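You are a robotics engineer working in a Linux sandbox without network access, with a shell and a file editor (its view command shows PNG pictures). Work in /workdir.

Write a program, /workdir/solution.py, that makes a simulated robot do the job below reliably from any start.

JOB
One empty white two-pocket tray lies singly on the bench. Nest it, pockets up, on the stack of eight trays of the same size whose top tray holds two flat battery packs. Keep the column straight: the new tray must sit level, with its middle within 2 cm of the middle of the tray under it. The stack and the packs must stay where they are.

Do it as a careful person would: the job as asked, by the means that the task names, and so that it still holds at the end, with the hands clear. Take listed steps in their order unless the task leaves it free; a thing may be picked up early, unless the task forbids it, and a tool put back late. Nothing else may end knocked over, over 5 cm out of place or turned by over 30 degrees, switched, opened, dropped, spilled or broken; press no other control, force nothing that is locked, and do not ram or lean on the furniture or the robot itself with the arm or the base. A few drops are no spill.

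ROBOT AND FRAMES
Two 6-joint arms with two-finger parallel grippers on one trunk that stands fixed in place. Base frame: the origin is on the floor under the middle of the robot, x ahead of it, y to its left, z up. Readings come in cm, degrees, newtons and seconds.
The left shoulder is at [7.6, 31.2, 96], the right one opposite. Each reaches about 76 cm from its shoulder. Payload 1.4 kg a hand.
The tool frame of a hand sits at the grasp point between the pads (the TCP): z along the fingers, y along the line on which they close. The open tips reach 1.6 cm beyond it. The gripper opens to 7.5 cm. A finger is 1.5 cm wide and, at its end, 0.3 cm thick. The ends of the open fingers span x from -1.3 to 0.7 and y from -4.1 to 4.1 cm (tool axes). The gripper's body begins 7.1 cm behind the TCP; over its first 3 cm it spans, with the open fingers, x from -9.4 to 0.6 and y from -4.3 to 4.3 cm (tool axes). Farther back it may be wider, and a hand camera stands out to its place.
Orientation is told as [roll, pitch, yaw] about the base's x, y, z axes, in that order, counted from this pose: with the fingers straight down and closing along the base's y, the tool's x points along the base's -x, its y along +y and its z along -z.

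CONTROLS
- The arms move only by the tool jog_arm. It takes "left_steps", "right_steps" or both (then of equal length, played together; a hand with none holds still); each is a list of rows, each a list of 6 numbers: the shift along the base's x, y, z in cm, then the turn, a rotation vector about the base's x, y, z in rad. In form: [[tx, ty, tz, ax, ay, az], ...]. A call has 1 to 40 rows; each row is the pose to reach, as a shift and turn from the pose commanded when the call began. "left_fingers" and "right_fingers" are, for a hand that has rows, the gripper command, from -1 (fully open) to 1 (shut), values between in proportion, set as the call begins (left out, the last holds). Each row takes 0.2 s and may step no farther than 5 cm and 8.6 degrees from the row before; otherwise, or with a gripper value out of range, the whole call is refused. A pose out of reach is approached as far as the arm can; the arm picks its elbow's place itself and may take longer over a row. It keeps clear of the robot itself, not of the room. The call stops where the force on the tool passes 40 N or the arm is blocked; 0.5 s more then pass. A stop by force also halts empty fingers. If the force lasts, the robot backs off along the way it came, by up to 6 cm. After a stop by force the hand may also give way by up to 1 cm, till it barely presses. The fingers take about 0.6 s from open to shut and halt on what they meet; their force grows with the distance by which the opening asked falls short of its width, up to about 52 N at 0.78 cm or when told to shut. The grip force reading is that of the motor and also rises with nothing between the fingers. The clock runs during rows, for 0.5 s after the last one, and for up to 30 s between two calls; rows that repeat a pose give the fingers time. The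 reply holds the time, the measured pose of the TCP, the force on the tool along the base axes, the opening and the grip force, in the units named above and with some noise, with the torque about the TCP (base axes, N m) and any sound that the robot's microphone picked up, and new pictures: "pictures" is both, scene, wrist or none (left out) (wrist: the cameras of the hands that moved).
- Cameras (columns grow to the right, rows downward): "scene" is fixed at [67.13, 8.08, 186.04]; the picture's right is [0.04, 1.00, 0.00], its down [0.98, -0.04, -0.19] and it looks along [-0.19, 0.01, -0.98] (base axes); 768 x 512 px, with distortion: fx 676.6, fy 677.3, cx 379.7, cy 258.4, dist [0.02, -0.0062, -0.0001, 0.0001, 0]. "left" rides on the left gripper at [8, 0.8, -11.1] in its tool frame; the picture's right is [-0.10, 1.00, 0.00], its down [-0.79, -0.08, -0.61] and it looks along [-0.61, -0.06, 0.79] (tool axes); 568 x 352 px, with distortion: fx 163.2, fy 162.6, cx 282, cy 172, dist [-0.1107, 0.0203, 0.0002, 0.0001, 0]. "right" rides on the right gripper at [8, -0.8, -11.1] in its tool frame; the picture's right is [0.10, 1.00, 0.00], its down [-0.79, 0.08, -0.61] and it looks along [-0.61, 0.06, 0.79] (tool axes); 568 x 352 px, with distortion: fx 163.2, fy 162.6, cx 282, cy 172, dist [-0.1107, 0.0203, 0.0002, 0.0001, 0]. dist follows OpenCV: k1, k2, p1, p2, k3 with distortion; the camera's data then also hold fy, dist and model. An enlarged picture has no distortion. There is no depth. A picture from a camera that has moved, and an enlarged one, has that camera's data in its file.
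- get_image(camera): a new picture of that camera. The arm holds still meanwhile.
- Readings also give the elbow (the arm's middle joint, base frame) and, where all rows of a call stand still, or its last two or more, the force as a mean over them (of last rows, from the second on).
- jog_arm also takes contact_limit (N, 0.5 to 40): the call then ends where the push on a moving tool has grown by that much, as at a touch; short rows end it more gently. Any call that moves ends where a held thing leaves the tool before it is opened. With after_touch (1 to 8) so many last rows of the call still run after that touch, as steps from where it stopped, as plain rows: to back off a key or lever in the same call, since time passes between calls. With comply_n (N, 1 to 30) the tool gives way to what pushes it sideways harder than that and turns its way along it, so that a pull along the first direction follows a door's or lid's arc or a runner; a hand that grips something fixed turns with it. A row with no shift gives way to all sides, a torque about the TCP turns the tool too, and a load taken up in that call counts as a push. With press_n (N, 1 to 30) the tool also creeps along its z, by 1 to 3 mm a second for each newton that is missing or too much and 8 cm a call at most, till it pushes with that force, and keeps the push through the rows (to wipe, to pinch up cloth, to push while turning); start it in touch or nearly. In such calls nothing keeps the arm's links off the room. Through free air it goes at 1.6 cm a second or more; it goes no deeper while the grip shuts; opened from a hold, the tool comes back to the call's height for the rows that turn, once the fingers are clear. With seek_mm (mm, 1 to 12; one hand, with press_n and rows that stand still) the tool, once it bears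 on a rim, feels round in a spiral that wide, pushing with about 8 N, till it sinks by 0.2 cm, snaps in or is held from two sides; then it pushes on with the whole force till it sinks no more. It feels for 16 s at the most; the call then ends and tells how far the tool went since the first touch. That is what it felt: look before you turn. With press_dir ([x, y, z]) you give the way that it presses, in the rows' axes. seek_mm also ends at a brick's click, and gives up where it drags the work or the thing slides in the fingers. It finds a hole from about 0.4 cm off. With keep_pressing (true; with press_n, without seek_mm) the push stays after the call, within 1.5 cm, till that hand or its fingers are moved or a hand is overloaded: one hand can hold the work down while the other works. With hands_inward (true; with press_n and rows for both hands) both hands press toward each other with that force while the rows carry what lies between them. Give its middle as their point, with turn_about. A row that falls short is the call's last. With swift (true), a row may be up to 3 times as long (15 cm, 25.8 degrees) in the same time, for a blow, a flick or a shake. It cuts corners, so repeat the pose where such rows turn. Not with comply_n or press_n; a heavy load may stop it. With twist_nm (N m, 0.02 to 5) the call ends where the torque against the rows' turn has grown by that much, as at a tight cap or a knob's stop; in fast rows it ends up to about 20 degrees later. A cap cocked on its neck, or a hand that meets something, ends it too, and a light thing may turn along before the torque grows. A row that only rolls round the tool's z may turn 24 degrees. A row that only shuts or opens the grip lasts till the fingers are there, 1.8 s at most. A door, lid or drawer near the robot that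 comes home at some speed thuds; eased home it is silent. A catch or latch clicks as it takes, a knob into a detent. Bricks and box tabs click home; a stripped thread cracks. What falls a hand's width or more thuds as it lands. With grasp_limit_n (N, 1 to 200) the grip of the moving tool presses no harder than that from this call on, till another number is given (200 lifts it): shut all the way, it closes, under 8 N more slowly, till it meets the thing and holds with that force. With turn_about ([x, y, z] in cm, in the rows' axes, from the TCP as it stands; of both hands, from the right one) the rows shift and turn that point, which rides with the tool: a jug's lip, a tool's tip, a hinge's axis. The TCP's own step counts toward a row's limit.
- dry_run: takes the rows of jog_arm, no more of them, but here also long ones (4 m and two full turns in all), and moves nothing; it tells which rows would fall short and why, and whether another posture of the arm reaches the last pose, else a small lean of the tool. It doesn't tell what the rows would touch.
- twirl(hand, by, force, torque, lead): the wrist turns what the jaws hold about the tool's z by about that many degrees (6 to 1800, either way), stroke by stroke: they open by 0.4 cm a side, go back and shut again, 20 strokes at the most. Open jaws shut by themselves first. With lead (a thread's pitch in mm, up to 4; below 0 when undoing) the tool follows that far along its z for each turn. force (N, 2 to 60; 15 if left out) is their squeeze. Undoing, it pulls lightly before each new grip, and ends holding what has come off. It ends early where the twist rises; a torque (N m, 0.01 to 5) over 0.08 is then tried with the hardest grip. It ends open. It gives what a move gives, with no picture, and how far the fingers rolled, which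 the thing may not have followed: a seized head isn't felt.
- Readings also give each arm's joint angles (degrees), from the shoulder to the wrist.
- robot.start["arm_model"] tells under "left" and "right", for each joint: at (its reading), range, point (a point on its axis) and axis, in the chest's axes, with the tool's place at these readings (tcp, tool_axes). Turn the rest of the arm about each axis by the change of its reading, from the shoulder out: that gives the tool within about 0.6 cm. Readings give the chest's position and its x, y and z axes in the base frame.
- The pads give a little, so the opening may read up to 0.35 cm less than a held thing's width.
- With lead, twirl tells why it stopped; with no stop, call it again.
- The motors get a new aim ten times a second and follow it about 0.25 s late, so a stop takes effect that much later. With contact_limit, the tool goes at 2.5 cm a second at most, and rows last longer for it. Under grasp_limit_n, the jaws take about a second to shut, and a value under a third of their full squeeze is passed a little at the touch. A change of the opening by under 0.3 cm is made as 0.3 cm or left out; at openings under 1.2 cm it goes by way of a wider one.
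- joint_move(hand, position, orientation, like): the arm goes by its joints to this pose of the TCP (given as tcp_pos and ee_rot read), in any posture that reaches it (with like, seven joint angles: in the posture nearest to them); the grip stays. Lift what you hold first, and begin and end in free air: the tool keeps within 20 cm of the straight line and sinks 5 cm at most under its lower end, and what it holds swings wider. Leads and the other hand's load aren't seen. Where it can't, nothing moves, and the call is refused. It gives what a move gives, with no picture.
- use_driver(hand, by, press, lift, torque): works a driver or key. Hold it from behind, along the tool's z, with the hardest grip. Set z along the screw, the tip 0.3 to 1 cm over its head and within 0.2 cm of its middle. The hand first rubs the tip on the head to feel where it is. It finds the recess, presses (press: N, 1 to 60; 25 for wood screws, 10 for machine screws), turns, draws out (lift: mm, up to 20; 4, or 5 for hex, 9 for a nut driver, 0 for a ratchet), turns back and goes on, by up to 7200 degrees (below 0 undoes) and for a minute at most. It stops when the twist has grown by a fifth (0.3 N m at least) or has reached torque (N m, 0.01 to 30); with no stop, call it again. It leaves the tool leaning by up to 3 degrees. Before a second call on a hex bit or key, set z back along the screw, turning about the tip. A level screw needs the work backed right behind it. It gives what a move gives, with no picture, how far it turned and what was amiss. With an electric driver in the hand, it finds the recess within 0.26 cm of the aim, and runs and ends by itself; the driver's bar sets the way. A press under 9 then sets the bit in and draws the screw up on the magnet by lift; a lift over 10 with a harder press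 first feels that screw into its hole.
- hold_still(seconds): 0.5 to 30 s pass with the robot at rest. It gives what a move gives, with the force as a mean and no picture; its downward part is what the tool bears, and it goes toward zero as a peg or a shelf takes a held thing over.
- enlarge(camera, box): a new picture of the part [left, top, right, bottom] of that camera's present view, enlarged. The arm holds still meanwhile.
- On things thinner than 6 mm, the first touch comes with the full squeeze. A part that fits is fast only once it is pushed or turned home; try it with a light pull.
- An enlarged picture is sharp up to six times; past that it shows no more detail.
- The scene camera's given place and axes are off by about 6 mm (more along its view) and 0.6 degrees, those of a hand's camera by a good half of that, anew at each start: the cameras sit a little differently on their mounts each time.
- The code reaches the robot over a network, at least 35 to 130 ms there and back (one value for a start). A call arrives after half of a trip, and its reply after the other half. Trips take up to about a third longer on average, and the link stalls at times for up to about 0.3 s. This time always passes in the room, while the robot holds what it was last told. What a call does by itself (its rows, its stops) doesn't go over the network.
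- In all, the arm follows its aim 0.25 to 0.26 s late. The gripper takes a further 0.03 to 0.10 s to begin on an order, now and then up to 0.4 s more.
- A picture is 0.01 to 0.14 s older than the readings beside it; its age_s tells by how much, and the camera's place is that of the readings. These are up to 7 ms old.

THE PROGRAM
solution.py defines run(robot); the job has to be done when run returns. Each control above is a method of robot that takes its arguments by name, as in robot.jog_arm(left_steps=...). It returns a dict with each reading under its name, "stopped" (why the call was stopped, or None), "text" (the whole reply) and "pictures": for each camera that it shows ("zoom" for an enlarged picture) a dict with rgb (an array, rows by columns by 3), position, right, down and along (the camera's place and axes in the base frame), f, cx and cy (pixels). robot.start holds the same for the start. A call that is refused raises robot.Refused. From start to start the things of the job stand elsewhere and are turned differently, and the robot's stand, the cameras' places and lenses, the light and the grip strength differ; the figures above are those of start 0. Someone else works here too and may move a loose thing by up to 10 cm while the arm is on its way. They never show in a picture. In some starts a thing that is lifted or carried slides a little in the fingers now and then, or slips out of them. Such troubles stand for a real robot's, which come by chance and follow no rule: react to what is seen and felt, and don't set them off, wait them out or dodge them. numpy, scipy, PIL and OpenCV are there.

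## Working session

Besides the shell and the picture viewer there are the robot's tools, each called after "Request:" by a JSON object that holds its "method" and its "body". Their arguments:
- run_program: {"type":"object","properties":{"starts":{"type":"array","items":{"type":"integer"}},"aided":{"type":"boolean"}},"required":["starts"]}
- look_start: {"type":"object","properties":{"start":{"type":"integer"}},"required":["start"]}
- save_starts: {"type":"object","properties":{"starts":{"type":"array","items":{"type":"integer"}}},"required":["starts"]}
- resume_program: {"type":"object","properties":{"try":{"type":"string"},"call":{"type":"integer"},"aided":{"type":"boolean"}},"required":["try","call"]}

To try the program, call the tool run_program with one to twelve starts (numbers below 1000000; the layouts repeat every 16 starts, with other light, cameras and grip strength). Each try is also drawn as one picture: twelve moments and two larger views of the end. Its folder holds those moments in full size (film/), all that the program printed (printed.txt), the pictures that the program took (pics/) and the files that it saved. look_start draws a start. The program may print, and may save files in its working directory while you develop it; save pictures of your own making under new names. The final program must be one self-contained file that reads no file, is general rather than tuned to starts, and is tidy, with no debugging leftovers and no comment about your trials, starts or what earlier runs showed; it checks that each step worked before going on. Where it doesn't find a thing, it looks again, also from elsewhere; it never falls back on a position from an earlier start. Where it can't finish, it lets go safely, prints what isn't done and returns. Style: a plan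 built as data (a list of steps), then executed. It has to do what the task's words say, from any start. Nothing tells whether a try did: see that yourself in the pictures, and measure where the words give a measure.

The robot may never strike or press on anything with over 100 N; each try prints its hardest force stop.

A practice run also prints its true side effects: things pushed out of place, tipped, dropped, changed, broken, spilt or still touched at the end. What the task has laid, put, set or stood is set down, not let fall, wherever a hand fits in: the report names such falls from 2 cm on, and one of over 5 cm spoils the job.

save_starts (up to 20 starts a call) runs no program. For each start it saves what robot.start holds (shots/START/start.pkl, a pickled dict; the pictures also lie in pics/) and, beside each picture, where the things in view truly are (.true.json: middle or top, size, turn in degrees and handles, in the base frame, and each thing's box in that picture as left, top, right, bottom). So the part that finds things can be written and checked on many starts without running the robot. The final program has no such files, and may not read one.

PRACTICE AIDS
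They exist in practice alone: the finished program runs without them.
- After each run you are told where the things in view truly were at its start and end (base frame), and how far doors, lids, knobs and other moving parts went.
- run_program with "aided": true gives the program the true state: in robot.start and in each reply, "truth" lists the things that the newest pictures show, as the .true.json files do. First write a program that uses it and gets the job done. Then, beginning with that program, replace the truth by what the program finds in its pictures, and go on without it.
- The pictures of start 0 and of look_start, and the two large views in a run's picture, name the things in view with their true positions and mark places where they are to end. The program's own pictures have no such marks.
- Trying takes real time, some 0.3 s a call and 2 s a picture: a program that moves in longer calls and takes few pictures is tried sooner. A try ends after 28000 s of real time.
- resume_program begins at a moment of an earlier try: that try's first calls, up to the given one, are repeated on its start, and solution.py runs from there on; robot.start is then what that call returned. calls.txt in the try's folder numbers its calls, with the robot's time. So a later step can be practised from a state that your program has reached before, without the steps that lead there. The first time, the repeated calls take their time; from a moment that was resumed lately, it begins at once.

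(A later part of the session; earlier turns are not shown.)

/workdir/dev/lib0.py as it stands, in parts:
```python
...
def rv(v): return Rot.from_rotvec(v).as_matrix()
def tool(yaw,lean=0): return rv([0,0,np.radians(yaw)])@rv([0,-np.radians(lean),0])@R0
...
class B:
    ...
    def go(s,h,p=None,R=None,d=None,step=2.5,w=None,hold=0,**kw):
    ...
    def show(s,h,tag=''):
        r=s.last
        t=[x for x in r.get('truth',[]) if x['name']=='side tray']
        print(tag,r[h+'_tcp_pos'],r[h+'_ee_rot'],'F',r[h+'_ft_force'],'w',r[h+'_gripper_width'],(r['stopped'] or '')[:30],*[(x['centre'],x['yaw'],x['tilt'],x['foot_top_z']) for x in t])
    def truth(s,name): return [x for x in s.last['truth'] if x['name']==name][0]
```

View /workdir/pics/z.png

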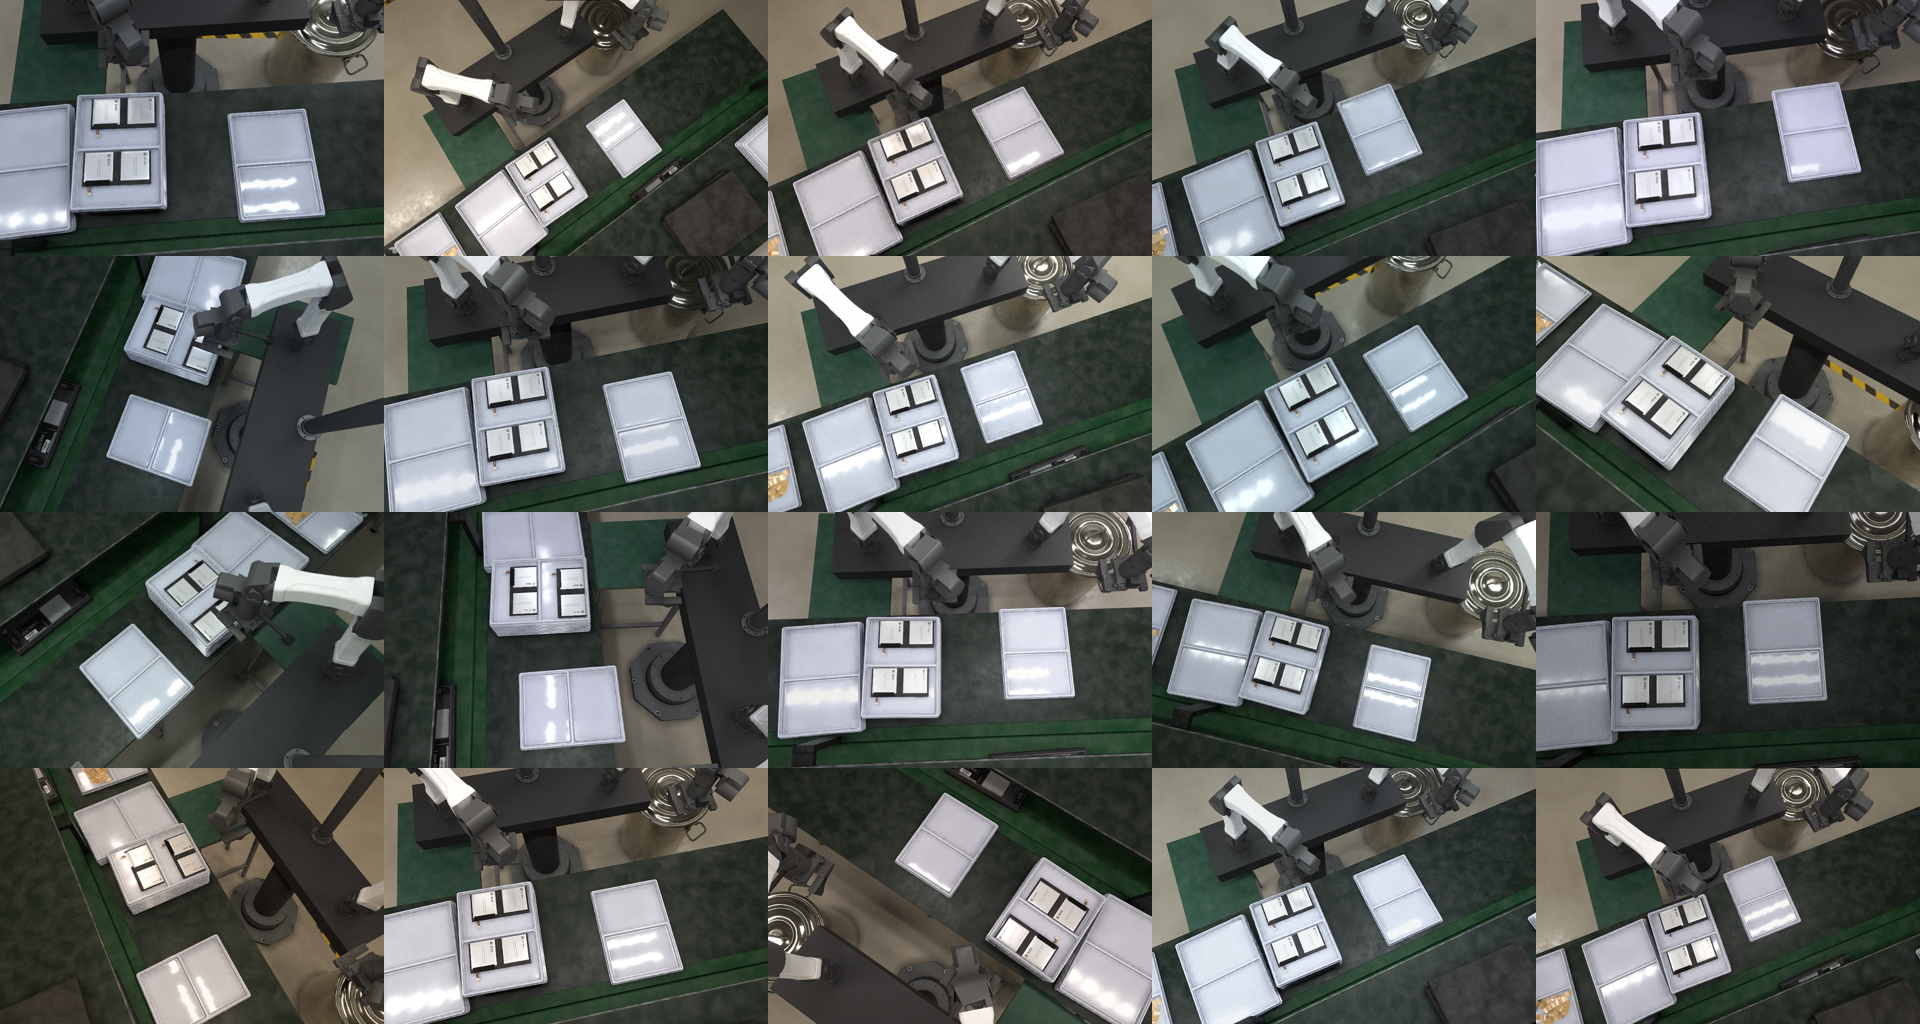

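```bash
cd /workdir/dev; cat > e4.py <<'EOF'
def rz(a): return rv([0,0,np.radians(a)])
def proj(p,X):
    d=np.array(X,float)-p['position']; x=d@p['right']/(d@p['along']); y=d@p['down']/(d@p['along'])
    k=p['dist']; r=x*x+y*y; s=1+k[0]*r+k[1]*r*r
    return np.c_[p['cx']+p['f']*x*s, p['cy']+p['fy']*y*s]
def run(robot):
    b=B(robot); D=[]; cam=robot.start['pictures']['scene']
    def keep(tag,r,name):
        D.append(dict(tag=tag,pic=r['pictures'][name],name=name,reading={k:v for k,v in b.last.items() if k not in('pictures','text')},truth=r['truth']))
    def pic(tag,name):
        r=robot.get_image(camera=name); keep(tag,r,name)
        if name=='scene': b.last['truth']=r['truth']
    def zoom(tag,c):
        u=proj(cam,[c+[i*19.5,j*15.5,k] for i in(-1,1) for j in(-1,1) for k in (0,3)])
        lo=np.maximum(u.min(0),0);hi=np.minimum(u.max(0),[768,512])
        r=robot.enlarge(camera='scene',box=[int(v) for v in [*lo,*hi]]); keep(tag,r,'zoom'); b.last['truth']=r['truth']
    def tray():
        t=b.truth('side tray'); return np.array(t['centre']), t['yaw']+90
    def settle(h,p,R,n=2,**k):
        for i in range(n):
            b.go(h,p,R,**k)
            if b.last['stopped']: break
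    try:
        st=b.truth('left tray'); sc=np.array(st['centre']); sy=st['yaw']+90
        b.go('right',[22,-38,102],tool(0)); pic('parked','scene'); zoom('stack',sc+[0,0,.8])
        h='left'
        for i in range(2):
            c,a=tray(); b.go(h,c+rz(a)@[-min(16,max(10,c[0]-50)),0,10],tool(-90+a)); pic('L hover scene','scene')
        pic('L hover',h)
        c,a=tray(); g=c+rz(a)@[-16.35,0,1.5]; R=tool(-90+a)
        settle(h,g+[0,0,3],R,w=4); pic('L above',h); settle(h,g,R,contact_limit=20); b.go(h,w=0,hold=5,grasp_limit_n=30); b.show(h,'shut'); pic('L shut',h)
        settle(h,g+[0,0,3],R); pic('L lifted',h)
        g=np.array([sc[0]-3-16.35,sc[1]+30,78.3]); R=tool(-90)
        b.go(h,g+[0,0,3],R); settle(h,g,R)
        b.go(h,w=3.5,hold=3); b.go(h,d=[0,0,10]); b.go(h,[25,45,98],tool(0)); pic('staged','scene')
        h='right'
        c,a=tray(); zoom('tray',c); g=c+rz(a)@[-16.35,0,1.5]; R=tool(90+a,30)
        b.go(h,[28,-5,100],R); b.go(h,g+[2,-2,10],R); pic('R hover',h)
        settle(h,g+[0,0,3],R,w=4); pic('R above',h); settle(h,g,R,contact_limit=20); b.go(h,w=0,hold=5,grasp_limit_n=30); b.show(h,'shut'); pic('R shut',h)
        settle(h,g+[0,0,3],R); settle(h,g+[0,-2,14.5],R); pic('R high',h); zoom('high',c+[0,-2,14]); b.show(h,'high')
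        g=sc+rz(sy)@[-16.35,0,1.5+1.3]; R=tool(90+sy,30)
        settle(h,g+[0,0,4],R); zoom('over',sc+[0,0,.8]); b.show(h,'over')
        c,a=tray(); g[:2]+=sc[:2]-c[:2]; g[2]+=sc[2]+1.3+4-c[2]; R=rz(sy-a)@R
        settle(h,g+[0,0,1.5],R,n=4); zoom('low',sc+[0,0,.8]); b.show(h,'low')
        settle(h,g,R,n=2); zoom('down',sc+[0,0,.8]); b.show(h,'down')
        b.go(h,w=3,hold=3); b.go(h,d=[0,0,6]); b.go(h,[22,-38,102],tool(0)); zoom('end',sc+[0,0,.8]); b.show(h,'end')
    finally:
        pickle.dump(D,open('data.pkl','wb'))
EOF
cat lib0.py e4.py > ../solution.py
```

```text
(no output)
```

Request:
{"method": "run_program", "body": {"starts": [2,5,11,26,24,15], "aided": true}}

```text
start 2: the program ran to its end; ended at 62 s after 57 calls; force stops 0; side effects: none; picture: runs/008_start2/film.png
truly, at the start (base frame, cm): side tray middle [52.0, 21.0, 76.8], turned -90.0 degrees; left tray middle [50.4, -23.7, 85.9], turned -92.0 degrees; plain battery pack middle [39.6, -22.2, 85.7], turned -92.0 degrees; laid tape strip middle [43.4, -27.5, 86.0], turned -92.0 degrees; lead of pack b one zero two middle [45.7, -29.8, 85.6], turned to -0.8 degrees (shut 0.0, open 90.0); battery tray middle [50.4, -23.7, 84.6], turned -92.0 degrees; battery tray middle [50.3, -23.7, 83.3], turned -92.0 degrees; battery tray middle [50.4, -23.7, 82.0], turned -92.0 degrees; battery tray middle [50.3, -23.7, 80.7], turned -92.0 degrees; battery tray middle [50.2, -23.7, 79.4], turned -91.0 degrees; plain battery pack middle [56.0, -24.3, 85.7], turned -92.0 degrees; battery tray middle [50.1, -23.7, 78.1], turned -92.0 degrees; battery tray middle [50.2, -23.7, 76.8], turned -92.0 degrees; laid tape strip middle [59.8, -29.6, 86.0], turned -92.0 degrees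; lead of pack b one zero one middle [62.0, -31.9, 85.6], turned to -0.8 degrees (shut 0.0, open 90.0)
truly, at the end (base frame, cm): side tray middle [51.2, -24.3, 87.6], turned -92.0 degrees; left tray middle [50.5, -23.7, 85.9], turned -92.0 degrees; plain battery pack middle [39.7, -22.1, 85.7], turned -92.0 degrees; battery tray middle [50.5, -23.7, 84.6], turned -92.0 degrees; battery tray middle [50.4, -23.7, 83.3], turned -92.0 degrees; battery tray middle [50.4, -23.7, 82.0], turned -92.0 degrees; battery tray middle [50.3, -23.7, 80.7], turned -92.0 degrees; battery tray middle [50.2, -23.7, 79.4], turned -92.0 degrees; battery tray middle [50.2, -23.7, 78.1], turned -92.0 degrees; plain battery pack middle [56.1, -24.3, 85.7], turned -92.0 degrees; battery tray middle [50.2, -23.7, 76.8], turned -92.0 degrees; large tray middle [52.9, -53.1, 79.5], turned -88.0 degrees; laid tape strip middle [59.8, -29.6, 86.0], turned -92.0 degrees; large battery tray middle [52.8, -53.0, 78.1], turned -87.0 degrees; large battery tray middle [52.7, -53.0, 76.8], turned -88.0 degrees
truly, parts that move: lead of pack b one zero two turns from 0 (shut) to 90 (open) degrees: -0.8 at the start, -0.8 to -0.8 on the way, -0.8 at the end; lead of pack b one zero one turns from 0 (shut) to 90 (open) degrees: -0.8 at the start, -0.9 to -0.8 on the way, -0.9 at the end
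shut [35.53, 21.03, 78.15] [-0.2, 0.3, -89.8] F [-0.9, 0.1, 0.3] w 0.0  ([47.9, 14.6, 76.8], -90.0, 0, [76.0, 77.7])
shut [31.52, 14.92, 78.72] [0.3, -30.7, 89.0] F [-2.4, -4.1, 3.7] w 1.21  ([48.6, 14.8, 77.1], -90.0, 1, [76.0, 78.3])
high [31.76, 12.7, 93.24] [-0.3, -30.4, 90.2] F [5.1, 8.9, 0.9] w 1.17  ([48.4, 14.0, 91.8], -86.0, 2, [90.1, 93.4])
over [34.04, -23.04, 93.03] [-0.1, -30.6, 88.0] F [-0.5, -0.5, -0.4] w 1.17  ([50.7, -22.2, 92.4], -89.0, 4, [90.3, 94.6])
low [33.77, -24.67, 88.87] [0.1, -29.9, 84.9] F [-1.1, 2.7, 1.2] w 1.13  ([50.4, -24.4, 88.5], -92.0, 3, [86.7, 90.2])
down [33.83, -24.55, 88.44] [-0.7, -30.8, 85.2] F [-0.7, -1.1, 15.9] w 1.13  ([50.4, -24.4, 88.5], -92.0, 4, [86.3, 90.6])
end [22.16, -38.06, 102.19] [-0.5, 0.4, 1.1] F [-2.9, 2.6, -3.3] w 3.04  ([51.2, -24.3, 87.6], -92.0, 0, [86.8, 88.5])

start 5: the program ran to its end; ended at 62 s after 56 calls; force stops 0; side effects: none; picture: runs/008_start5/film.png
truly, at the start (base frame, cm): side tray middle [44.7, 19.7, 76.8], turned -90.0 degrees; left tray middle [50.4, -18.7, 85.9], turned -92.0 degrees; plain battery pack middle [39.6, -17.1, 85.7], turned -92.0 degrees; laid tape strip middle [43.4, -22.5, 86.0], turned -92.0 degrees; lead of pack b one zero two middle [45.7, -24.8, 85.6], turned to -0.8 degrees (shut 0.0, open 90.0); battery tray middle [50.4, -18.7, 84.6], turned -92.0 degrees; battery tray middle [50.3, -18.7, 83.3], turned -92.0 degrees; battery tray middle [50.4, -18.7, 82.0], turned -92.0 degrees; battery tray middle [50.3, -18.7, 80.7], turned -92.0 degrees; battery tray middle [50.2, -18.7, 79.4], turned -91.0 degrees; battery tray middle [50.2, -18.7, 78.1], turned -92.0 degrees; battery tray middle [50.2, -18.7, 76.8], turned -92.0 degrees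; plain battery pack middle [56.0, -19.3, 85.7], turned -92.0 degrees; laid tape strip middle [59.8, -24.6, 86.0], turned -92.0 degrees; lead of pack b one zero one middle [62.0, -26.9, 85.6], turned to -0.8 degrees (shut 0.0, open 90.0)
truly, at the end (base frame, cm): side tray middle [46.5, 8.2, 76.9], turned -97.0 degrees; left tray middle [50.4, -18.7, 85.9], turned -92.0 degrees; laid tape strip middle [43.4, -22.5, 86.0], turned -92.0 degrees; lead of pack b one zero two middle [45.7, -24.8, 85.6], turned to -0.8 degrees (shut 0.0, open 90.0); plain battery pack middle [39.6, -17.1, 85.7], turned -92.0 degrees; battery tray middle [50.4, -18.7, 84.6], turned -92.0 degrees; large tray middle [52.9, -48.1, 79.5], turned -88.0 degrees; battery tray middle [50.3, -18.7, 83.3], turned -92.0 degrees; large battery tray middle [52.8, -48.0, 78.1], turned -87.0 degrees; battery tray middle [50.4, -18.7, 82.0], turned -92.0 degrees; battery tray middle [50.3, -18.7, 80.7], turned -92.0 degrees; large battery tray middle [52.7, -48.0, 76.8], turned -87.0 degrees; battery tray middle [50.2, -18.7, 79.4], turned -91.0 degrees; battery tray middle [50.2, -18.7, 78.1], turned -92.0 degrees; plain battery pack middle [56.0, -19.3, 85.7], turned -92.0 degrees; battery tray middle [50.2, -18.7, 76.8], turned -92.0 degrees
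truly, parts that move: lead of pack b one zero two turns from 0 (shut) to 90 (open) degrees: -0.8 at the start, -0.8 to -0.8 on the way, -0.8 at the end; lead of pack b one zero one turns from 0 (shut) to 90 (open) degrees: -0.8 at the start, -0.8 to -0.8 on the way, -0.8 at the end
shut [27.99, 19.89, 78.08] [-0.6, 0.4, -90.0] F [0.3, 0.3, 1.0] w 0.87  ([44.7, 18.8, 77.4], -94.0, 2, [75.9, 79.0])
shut [31.33, 11.14, 78.2] [-0.4, -30.5, 86.2] F [-1.9, -3.3, 1.5] w 0.85  ([47.1, 9.2, 77.3], -97.0, 2, [76.0, 78.6])
high [31.29, 9.02, 92.64] [0.0, -29.6, 85.9] F [-0.6, 0.0, -2.1] w 0.0  ([46.5, 8.2, 76.9], -97.0, 0, [76.0, 77.8])
over [33.87, -18.09, 92.86] [0.3, -30.4, 88.0] F [3.4, 0.0, 1.3] w 0.0  ([46.5, 8.2, 76.9], -97.0, 0, [76.0, 77.8])
low [36.02, -33.5, 99.36] [-0.7, -30.2, 91.2] F [-2.0, 0.1, -1.8] w 0.0  ([46.5, 8.2, 76.9], -97.0, 0, [76.0, 77.8])
down [36.11, -33.96, 99.4] [-1.3, -30.1, 91.4] F [-2.2, 3.7, -0.7] w 0.0  ([46.5, 8.2, 76.9], -97.0, 0, [76.0, 77.8])
end [22.36, -38.35, 102.02] [0.0, -0.3, 0.1] F [2.0, 0.3, 1.3] w 2.99  ([46.5, 8.2, 76.9], -97.0, 0, [76.0, 77.8])

start 11: the program ran to its end; ended at 65 s after 57 calls; force stops 0; side effects: none; picture: runs/008_start11/film.png
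truly, at the start (base frame, cm): side tray middle [57.9, 20.5, 76.8], turned -90.0 degrees; left tray middle [65.4, -18.7, 85.9], turned -92.0 degrees; plain battery pack middle [54.6, -17.1, 85.7], turned -92.0 degrees; laid tape strip middle [58.4, -22.5, 86.0], turned -92.0 degrees; lead of pack b one zero two middle [60.7, -24.8, 85.6], turned to -0.8 degrees (shut 0.0, open 90.0); battery tray middle [65.4, -18.7, 84.6], turned -92.0 degrees; battery tray middle [65.3, -18.7, 83.3], turned -92.0 degrees; battery tray middle [65.4, -18.7, 82.0], turned -92.0 degrees; battery tray middle [65.3, -18.7, 80.7], turned -92.0 degrees
truly, at the end (base frame, cm): side tray middle [66.7, -18.6, 87.5], turned -92.0 degrees; left tray middle [65.5, -18.7, 85.9], turned -92.0 degrees; plain battery pack middle [54.8, -17.1, 85.7], turned -92.0 degrees; laid tape strip middle [58.5, -22.4, 86.0], turned -92.0 degrees
truly, parts that move: lead of pack b one zero two turns from 0 (shut) to 90 (open) degrees: -0.8 at the start, -0.8 to -0.8 on the way, -0.8 at the end; lead of pack b one zero one turns from 0 (shut) to 90 (open) degrees: -0.8 at the start, -0.9 to -0.8 on the way, -0.9 at the end
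shut [41.51, 20.55, 78.16] [-0.1, 0.0, -89.8] F [-3.1, 0.6, 0.8] w 0.88  ([57.9, 20.5, 76.9], -90.0, 0, [76.0, 77.7])
shut [46.34, 11.47, 78.08] [-0.2, -29.9, 90.0] F [-2.1, -2.4, 1.5] w 1.16  ([62.5, 10.9, 78.1], -92.0, 5, [75.9, 80.3])
high [46.24, 10.36, 87.56] [0.2, -30.1, 89.5] F [3.8, 4.2, -3.5] w 1.16  ([63.3, 8.9, 86.8], -93.0, 4, [84.9, 88.8])
over [48.96, -18.03, 93.03] [-0.3, -30.5, 88.5] F [2.7, -0.3, 1.0] w 1.16  ([65.1, -19.1, 92.8], -92.0, 4, [90.6, 95.0])
low [49.41, -17.68, 88.59] [-0.1, -29.8, 88.2] F [-1.1, -1.5, 0.4] w 1.14  ([65.6, -19.0, 88.5], -92.0, 4, [86.4, 90.7])
down [49.47, -17.7, 88.44] [-1.0, -30.1, 88.4] F [1.6, -1.3, 14.1] w 1.14  ([65.7, -19.0, 88.8], -92.0, 5, [86.3, 91.2])
end [22.28, -37.89, 101.85] [0.1, 0.4, 0.9] F [0.2, 1.1, -0.2] w 3.04  ([66.7, -18.6, 87.5], -92.0, 1, [86.4, 88.5])

start 26: the program ran to its end; ended at 63 s after 57 calls; force stops 0; side effects: none; picture: runs/008_start26/film.png
truly, at the start (base frame, cm): side tray middle [50.6, 17.8, 76.8], turned -90.0 degrees; left tray middle [55.4, -18.7, 85.9], turned -92.0 degrees; plain battery pack middle [44.6, -17.2, 85.7], turned -92.0 degrees; laid tape strip middle [48.4, -22.5, 86.0], turned -92.0 degrees; lead of pack b one zero two middle [50.7, -24.8, 85.6], turned to -0.8 degrees (shut 0.0, open 90.0); battery tray middle [55.4, -18.7, 84.6], turned -92.0 degrees; battery tray middle [55.3, -18.7, 83.3], turned -92.0 degrees; battery tray middle [55.4, -18.7, 82.0], turned -92.0 degrees; battery tray middle [55.3, -18.7, 80.7], turned -92.0 degrees; battery tray middle [55.2, -18.7, 79.4], turned -91.0 degrees; battery tray middle [55.1, -18.7, 78.1], turned -92.0 degrees; plain battery pack middle [61.0, -19.3, 85.7], turned -92.0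 degrees; battery tray middle [55.2, -18.7, 76.8], turned -92.0 degrees; laid tape strip middle [64.8, -24.6, 86.0], turned -92.0 degrees; lead of pack b one zero one middle [67.0, -26.9, 85.6], turned to -0.8 degrees (shut 0.0, open 90.0)
truly, at the end (base frame, cm): side tray middle [56.3, -18.0, 87.6], turned -92.0 degrees; left tray middle [55.4, -18.7, 85.9], turned -92.0 degrees; laid tape strip middle [48.4, -22.5, 86.0], turned -92.0 degrees; plain battery pack middle [44.7, -17.2, 85.7], turned -92.0 degrees; battery tray middle [55.4, -18.7, 84.6], turned -92.0 degrees; battery tray middle [55.3, -18.7, 83.3], turned -92.0 degrees; battery tray middle [55.4, -18.7, 82.0], turned -92.0 degrees; large tray middle [57.9, -48.1, 79.5], turned -88.0 degrees; battery tray middle [55.3, -18.7, 80.7], turned -92.0 degrees; large battery tray middle [57.8, -48.0, 78.1], turned -87.0 degrees; battery tray middle [55.2, -18.7, 79.4], turned -91.0 degrees; large battery tray middle [57.7, -48.0, 76.8], turned -88.0 degrees; battery tray middle [55.2, -18.7, 78.1], turned -92.0 degrees
truly, parts that move: lead of pack b one zero two turns from 0 (shut) to 90 (open) degrees: -0.8 at the start, -0.8 to -0.8 on the way, -0.8 at the end; lead of pack b one zero one turns from 0 (shut) to 90 (open) degrees: -0.8 at the start, -0.8 to -0.8 on the way, -0.8 at the end
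shut [34.19, 17.94, 78.17] [0.0, 0.0, -89.7] F [-0.2, -0.3, 0.7] w 0.86  ([50.1, 18.3, 77.4], -88.0, 2, [75.9, 78.9])
shut [35.75, 11.17, 78.29] [-0.9, -30.4, 92.4] F [0.5, 0.2, 2.0] w 1.15  ([52.1, 11.3, 77.2], -89.0, 1, [76.0, 78.5])
high [35.81, 9.05, 93.12] [-0.5, -30.2, 92.0] F [4.4, 5.4, 1.0] w 1.13  ([51.8, 9.2, 92.0], -90.0, 2, [90.6, 93.4])
over [38.99, -18.21, 92.78] [-0.3, -30.5, 88.4] F [5.2, -0.7, 1.0] w 1.13  ([55.0, -19.2, 91.8], -94.0, 1, [90.4, 93.1])
low [39.33, -17.58, 89.31] [0.3, -30.0, 89.9] F [-3.9, -0.6, -1.9] w 1.13  ([55.3, -18.1, 88.2], -92.0, 1, [87.1, 89.2])
down [39.68, -17.6, 88.66] [-1.1, -30.2, 90.9] F [2.6, 0.5, 6.2] w 1.13  ([55.7, -17.9, 87.9], -92.0, 2, [86.4, 89.4])
end [22.47, -37.64, 102.0] [-0.3, 0.8, 1.3] F [0.0, 0.8, -2.9] w 3.02  ([56.3, -18.0, 87.6], -92.0, 0, [86.8, 88.5])

start 24: the program ran to its end; ended at 61 s after 57 calls; force stops 0; side effects: none; picture: runs/008_start24/film.png
truly, at the start (base frame, cm): side tray middle [63.4, 19.3, 76.8], turned -90.0 degrees; left tray middle [60.4, -18.7, 85.9], turned -92.0 degrees; plain battery pack middle [49.6, -17.2, 85.7], turned -92.0 degrees; laid tape strip middle [53.4, -22.5, 86.0], turned -92.0 degrees; lead of pack b one zero two middle [55.7, -24.8, 85.6], turned to -0.8 degrees (shut 0.0, open 90.0); battery tray middle [60.4, -18.7, 84.6], turned -92.0 degrees; battery tray middle [60.3, -18.7, 83.3], turned -92.0 degrees; battery tray middle [60.4, -18.7, 82.0], turned -92.0 degrees; battery tray middle [60.3, -18.7, 80.7], turned -92.0 degrees; battery tray middle [60.2, -18.7, 79.4], turned -91.0 degrees; battery tray middle [60.1, -18.7, 78.1], turned -92.0 degrees; battery tray middle [60.2, -18.7, 76.8], turned -92.0 degrees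; plain battery pack middle [66.0, -19.3, 85.7], turned -92.0 degrees; laid tape strip middle [69.8, -24.6, 86.0], turned -92.0 degrees
truly, at the end (base frame, cm): side tray middle [59.1, 24.5, 76.8], turned -91.0 degrees; left tray middle [60.4, -18.7, 85.9], turned -92.0 degrees; plain battery pack middle [49.6, -17.2, 85.7], turned -92.0 degrees; laid tape strip middle [53.4, -22.5, 86.0], turned -92.0 degrees; lead of pack b one zero two middle [55.7, -24.8, 85.6], turned to -0.8 degrees (shut 0.0, open 90.0)
truly, parts that move: lead of pack b one zero two turns from 0 (shut) to 90 (open) degrees: -0.8 at the start, -0.8 to -0.8 on the way, -0.8 at the end; lead of pack b one zero one turns from 0 (shut) to 90 (open) degrees: -0.8 at the start, -0.8 to -0.8 on the way, -0.8 at the end
shut [46.74, 19.49, 78.01] [-0.6, 0.1, -89.8] F [-5.1, 0.7, 0.6] w 0.0  ([59.2, 24.3, 76.8], -90.0, 0, [76.0, 77.7])
shut [40.55, 16.59, 89.47] [-0.7, -31.2, 90.0] F [-0.8, -2.5, 0.4] w 0.0  ([59.1, 24.5, 76.8], -91.0, 0, [76.0, 77.7])
high [40.39, 16.82, 89.03] [-0.5, -31.1, 89.6] F [-0.1, -2.3, 0.9] w 0.0  ([59.1, 24.5, 76.8], -91.0, 0, [76.0, 77.7])
over [43.66, -18.23, 92.39] [1.1, -29.6, 87.7] F [5.6, 0.2, -0.5] w 0.0  ([59.1, 24.5, 76.8], -91.0, 0, [76.0, 77.7])
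low [44.41, -35.42, 97.88] [-1.4, -30.0, 88.2] F [-4.1, 2.7, -2.2] w 0.0  ([59.1, 24.5, 76.8], -91.0, 0, [76.0, 77.7])
down [44.39, -36.32, 97.9] [-2.2, -29.9, 88.1] F [-1.0, 2.5, 0.2] w 0.0  ([59.1, 24.5, 76.8], -91.0, 0, [76.0, 77.7])
end [22.27, -38.19, 102.12] [-0.1, -0.5, 0.3] F [3.5, -0.1, 1.7] w 3.01  ([59.1, 24.5, 76.8], -91.0, 0, [76.0, 77.7])

start 15: the program ran to its end; ended at 70 s after 57 calls; force stops 0; side effects: none; picture: runs/008_start15/film.png
truly, at the start (base frame, cm): side tray middle [68.5, 27.7, 76.8], turned -90.0 degrees; left tray middle [60.4, -18.7, 85.9], turned -92.0 degrees; plain battery pack middle [49.6, -17.2, 85.7], turned -92.0 degrees; laid tape strip middle [53.4, -22.5, 86.0], turned -92.0 degrees; lead of pack b one zero two middle [55.7, -24.8, 85.6], turned to -0.8 degrees (shut 0.0, open 90.0); battery tray middle [60.4, -18.7, 84.6], turned -92.0 degrees; battery tray middle [60.3, -18.7, 83.3], turned -92.0 degrees; battery tray middle [60.4, -18.7, 82.0], turned -92.0 degrees; battery tray middle [60.3, -18.7, 80.7], turned -92.0 degrees; battery tray middle [60.2, -18.7, 79.4], turned -91.0 degrees; battery tray middle [60.1, -18.7, 78.1], turned -92.0 degrees; battery tray middle [60.2, -18.7, 76.8], turned -92.0 degrees; plain battery pack middle [66.0, -19.3, 85.7], turned -92.0 degrees; laid tape strip middle [69.8, -24.6, 86.0], turned -92.0 degrees
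truly, at the end (base frame, cm): side tray middle [62.4, 19.3, 76.8], turned -88.0 degrees; left tray middle [60.4, -18.7, 85.9], turned -92.0 degrees; plain battery pack middle [49.6, -17.2, 85.7], turned -92.0 degrees; laid tape strip middle [53.4, -22.5, 86.0], turned -92.0 degrees; lead of pack b one zero two middle [55.7, -24.8, 85.6], turned to -0.8 degrees (shut 0.0, open 90.0)
truly, parts that move: lead of pack b one zero two turns from 0 (shut) to 90 (open) degrees: -0.8 at the start, -0.8 to -0.8 on the way, -0.8 at the end; lead of pack b one zero one turns from 0 (shut) to 90 (open) degrees: -0.8 at the start, -0.8 to -0.8 on the way, -0.8 at the end
shut [52.21, 27.72, 78.1] [0.1, 0.0, -90.1] F [7.8, -0.5, 1.0] w 1.15  ([68.4, 27.7, 76.8], -90.0, 0, [76.0, 77.7])
shut [41.0, 11.95, 78.06] [-0.5, -29.4, 91.4] F [-3.9, -3.9, 2.9] w 2.59  ([62.4, 19.3, 76.8], -88.0, 0, [76.0, 77.7])
high [41.06, 9.89, 92.74] [0.0, -29.8, 90.8] F [7.5, 7.8, 1.7] w 0.0  ([62.4, 19.3, 76.8], -88.0, 0, [76.0, 77.7])
over [44.11, -18.05, 93.05] [0.0, -30.4, 88.2] F [4.2, 0.4, 1.4] w 0.0  ([62.4, 19.3, 76.8], -88.0, 0, [76.0, 77.7])
low [42.83, -36.24, 98.32] [-1.5, -29.9, 86.5] F [-1.5, 1.8, -0.7] w 0.0  ([62.4, 19.3, 76.8], -88.0, 0, [76.0, 77.7])
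down [42.63, -36.89, 98.36] [-1.6, -29.9, 86.5] F [-3.2, 1.6, -2.2] w 0.0  ([62.4, 19.3, 76.8], -88.0, 0, [76.0, 77.7])
end [22.17, -38.02, 102.15] [0.0, -0.1, 0.5] F [2.0, -0.1, 2.4] w 3.0  ([62.4, 19.3, 76.8], -88.0, 0, [76.0, 77.7])
```

```bash
cd /workdir; cat > dev/show.py <<'EOF'
import sys,pickle
from PIL import Image, ImageDraw
def load(run): return pickle.load(open(f'/workdir/runs/{run}/data.pkl','rb'))
def mont(ims,cols,out='/workdir/pics/z.png',scale=1):
    ims=[(Image.fromarray(a).resize((int(a.shape[1]*scale),int(a.shape[0]*scale))),t) for a,t in ims]
    w=max(i.size[0] for i,_ in ims);h=max(i.size[1] for i,_ in ims)
    im=Image.new('RGB',(w*cols,h*((len(ims)+cols-1)//cols)))
    for k,(i,t) in enumerate(ims):
        ImageDraw.Draw(i).text((4,4),t,fill=(255,255,0)); im.paste(i,((k%cols)*w,(k//cols)*h))
    im.save(out)
EOF
cd dev; python3 -c "
from show import *
ims=[]
for r in ['008_start2','008_start11','008_start26']:
    for d in load(r):
        if d['tag'] in('stack','low'): ims.append((d['pic']['rgb'],r+d['tag']))
mont(ims,2)
"
```

```text
(no output)
```

View /workdir/pics/z.png

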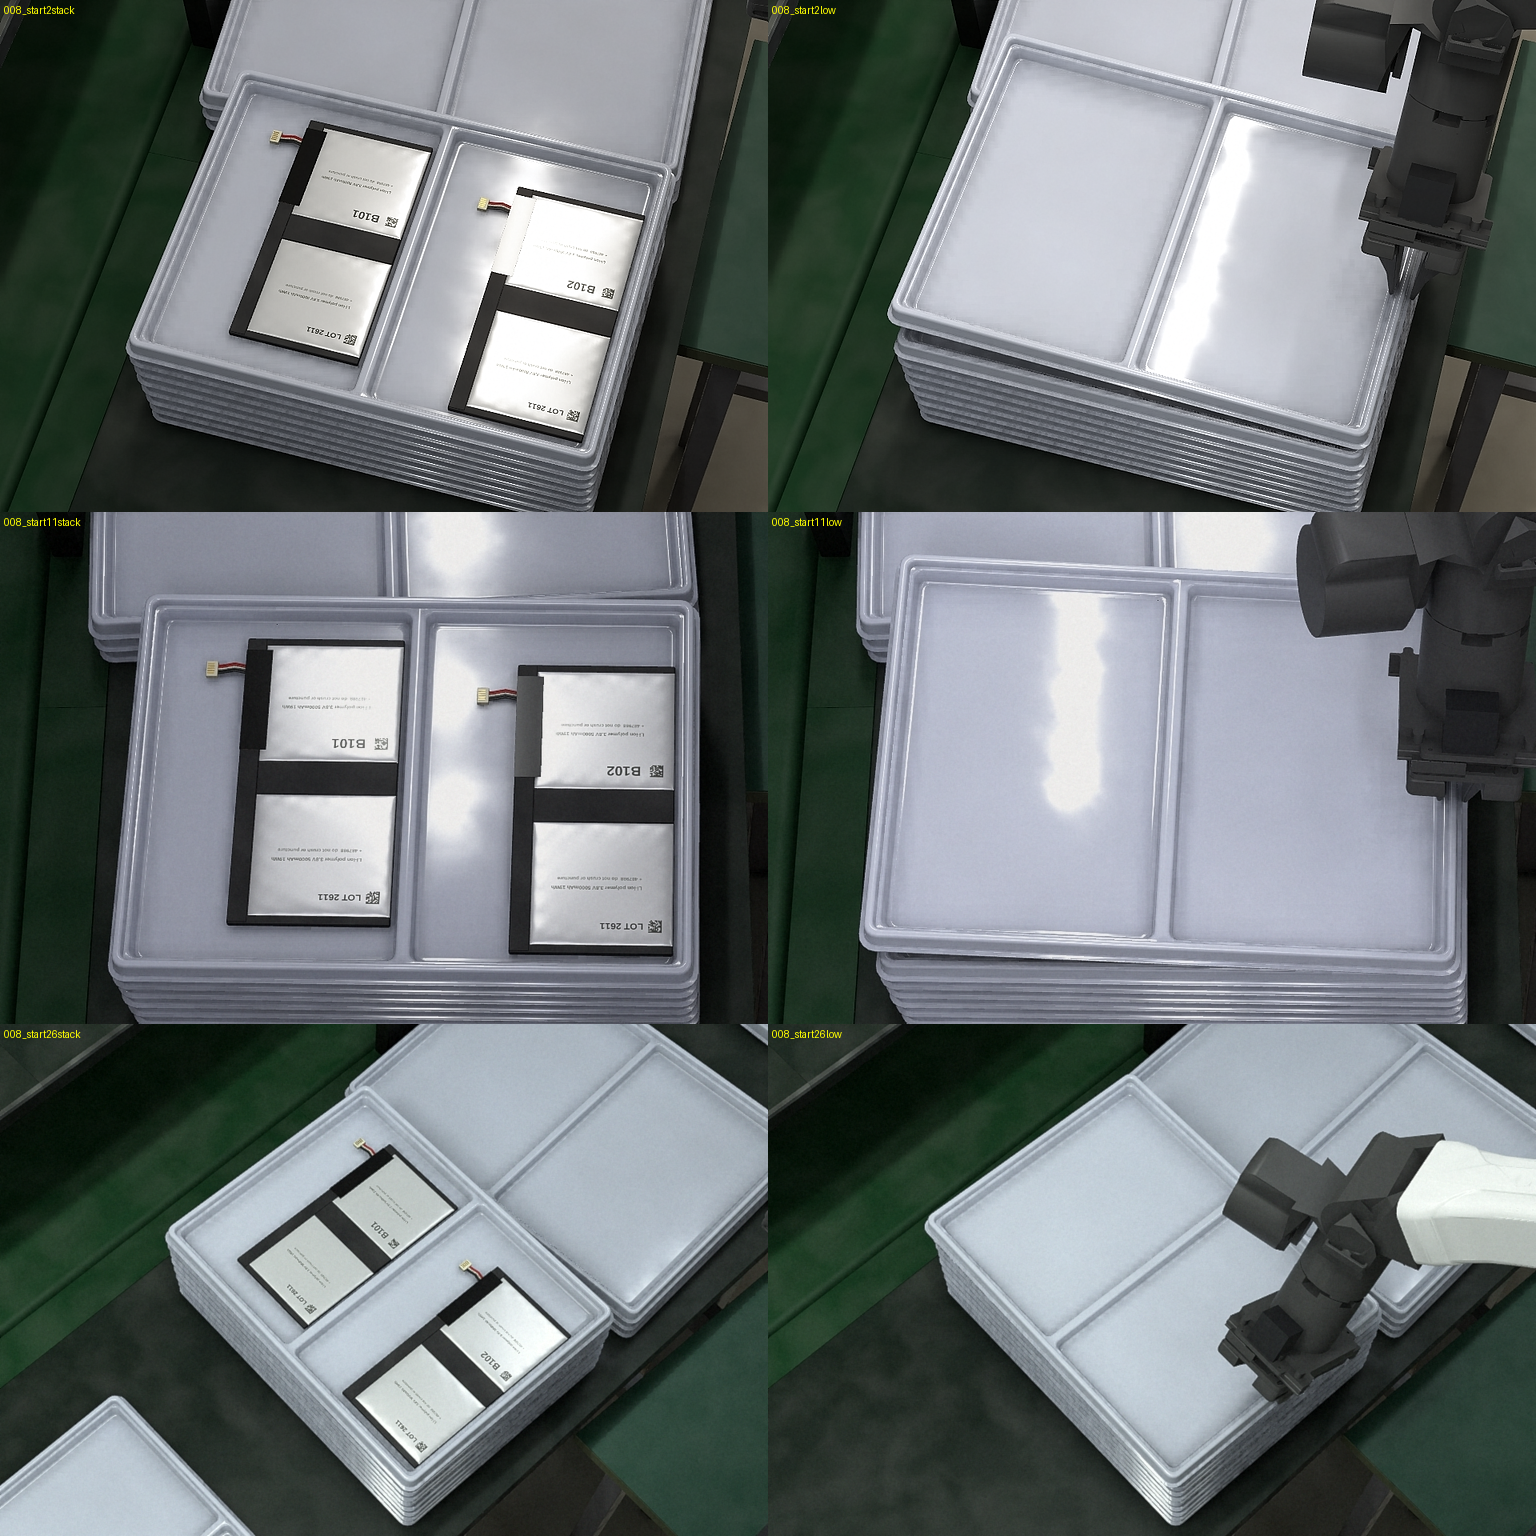

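```bash
cd /workdir/dev; cat > v0.py <<'EOF'
import numpy as np, cv2
from scipy.spatial.transform import Rotation as Rot
from show import *
def rv(v): return Rot.from_rotvec(v).as_matrix()
def rz(a): return rv([0,0,np.radians(a)])
def proj(p,X):
    d=np.asarray(X,float)-p['position']; z=d@p['along']; x=d@p['right']/z; y=d@p['down']/z
    if 'dist' in p:
        k=p['dist']; r=x*x+y*y; s=1+k[0]*r+k[1]*r*r; x=x*s;y=y*s
    return p['cx']+p['f']*x, p['cy']+p.get('fy',p['f'])*y
def truth(d,n): return [t for t in d['truth'] if t['name']==n][0]
def ortho(p,c,R,z,res=.05,m=2.5):
    xs=np.arange(-17-m,17+m,res); ys=np.arange(-12.75-m,12.75+m,res)
    X=np.stack(np.broadcast_arrays(xs[None,:],-ys[:,None],z),-1)@R.T+c
    u,v=proj(p,X); return cv2.remap(p['rgb'],u.astype('f4'),v.astype('f4'),cv2.INTER_CUBIC)
if __name__=='__main__':
    ims=[]
    for r in ['008_start5','008_start11','008_start26']:
        for d in load(r):
            if d['tag'] in('stack','tray'):
                t=truth(d,'left tray' if d['tag']=='stack' else 'side tray')
                o=ortho(d['pic'],np.array(t['centre']),rz(t['yaw']+90),.5)
                g=o.astype('f4').mean(2); m=np.median(g[g>80]); o=np.clip((g/m-.65)/.6*255,0,255).astype('u1')
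                ims.append((np.dstack([o]*3),r+d['tag']))
    mont(ims,2,scale=.9)
EOF
python3 v0.py
```

```text
(no output)
```

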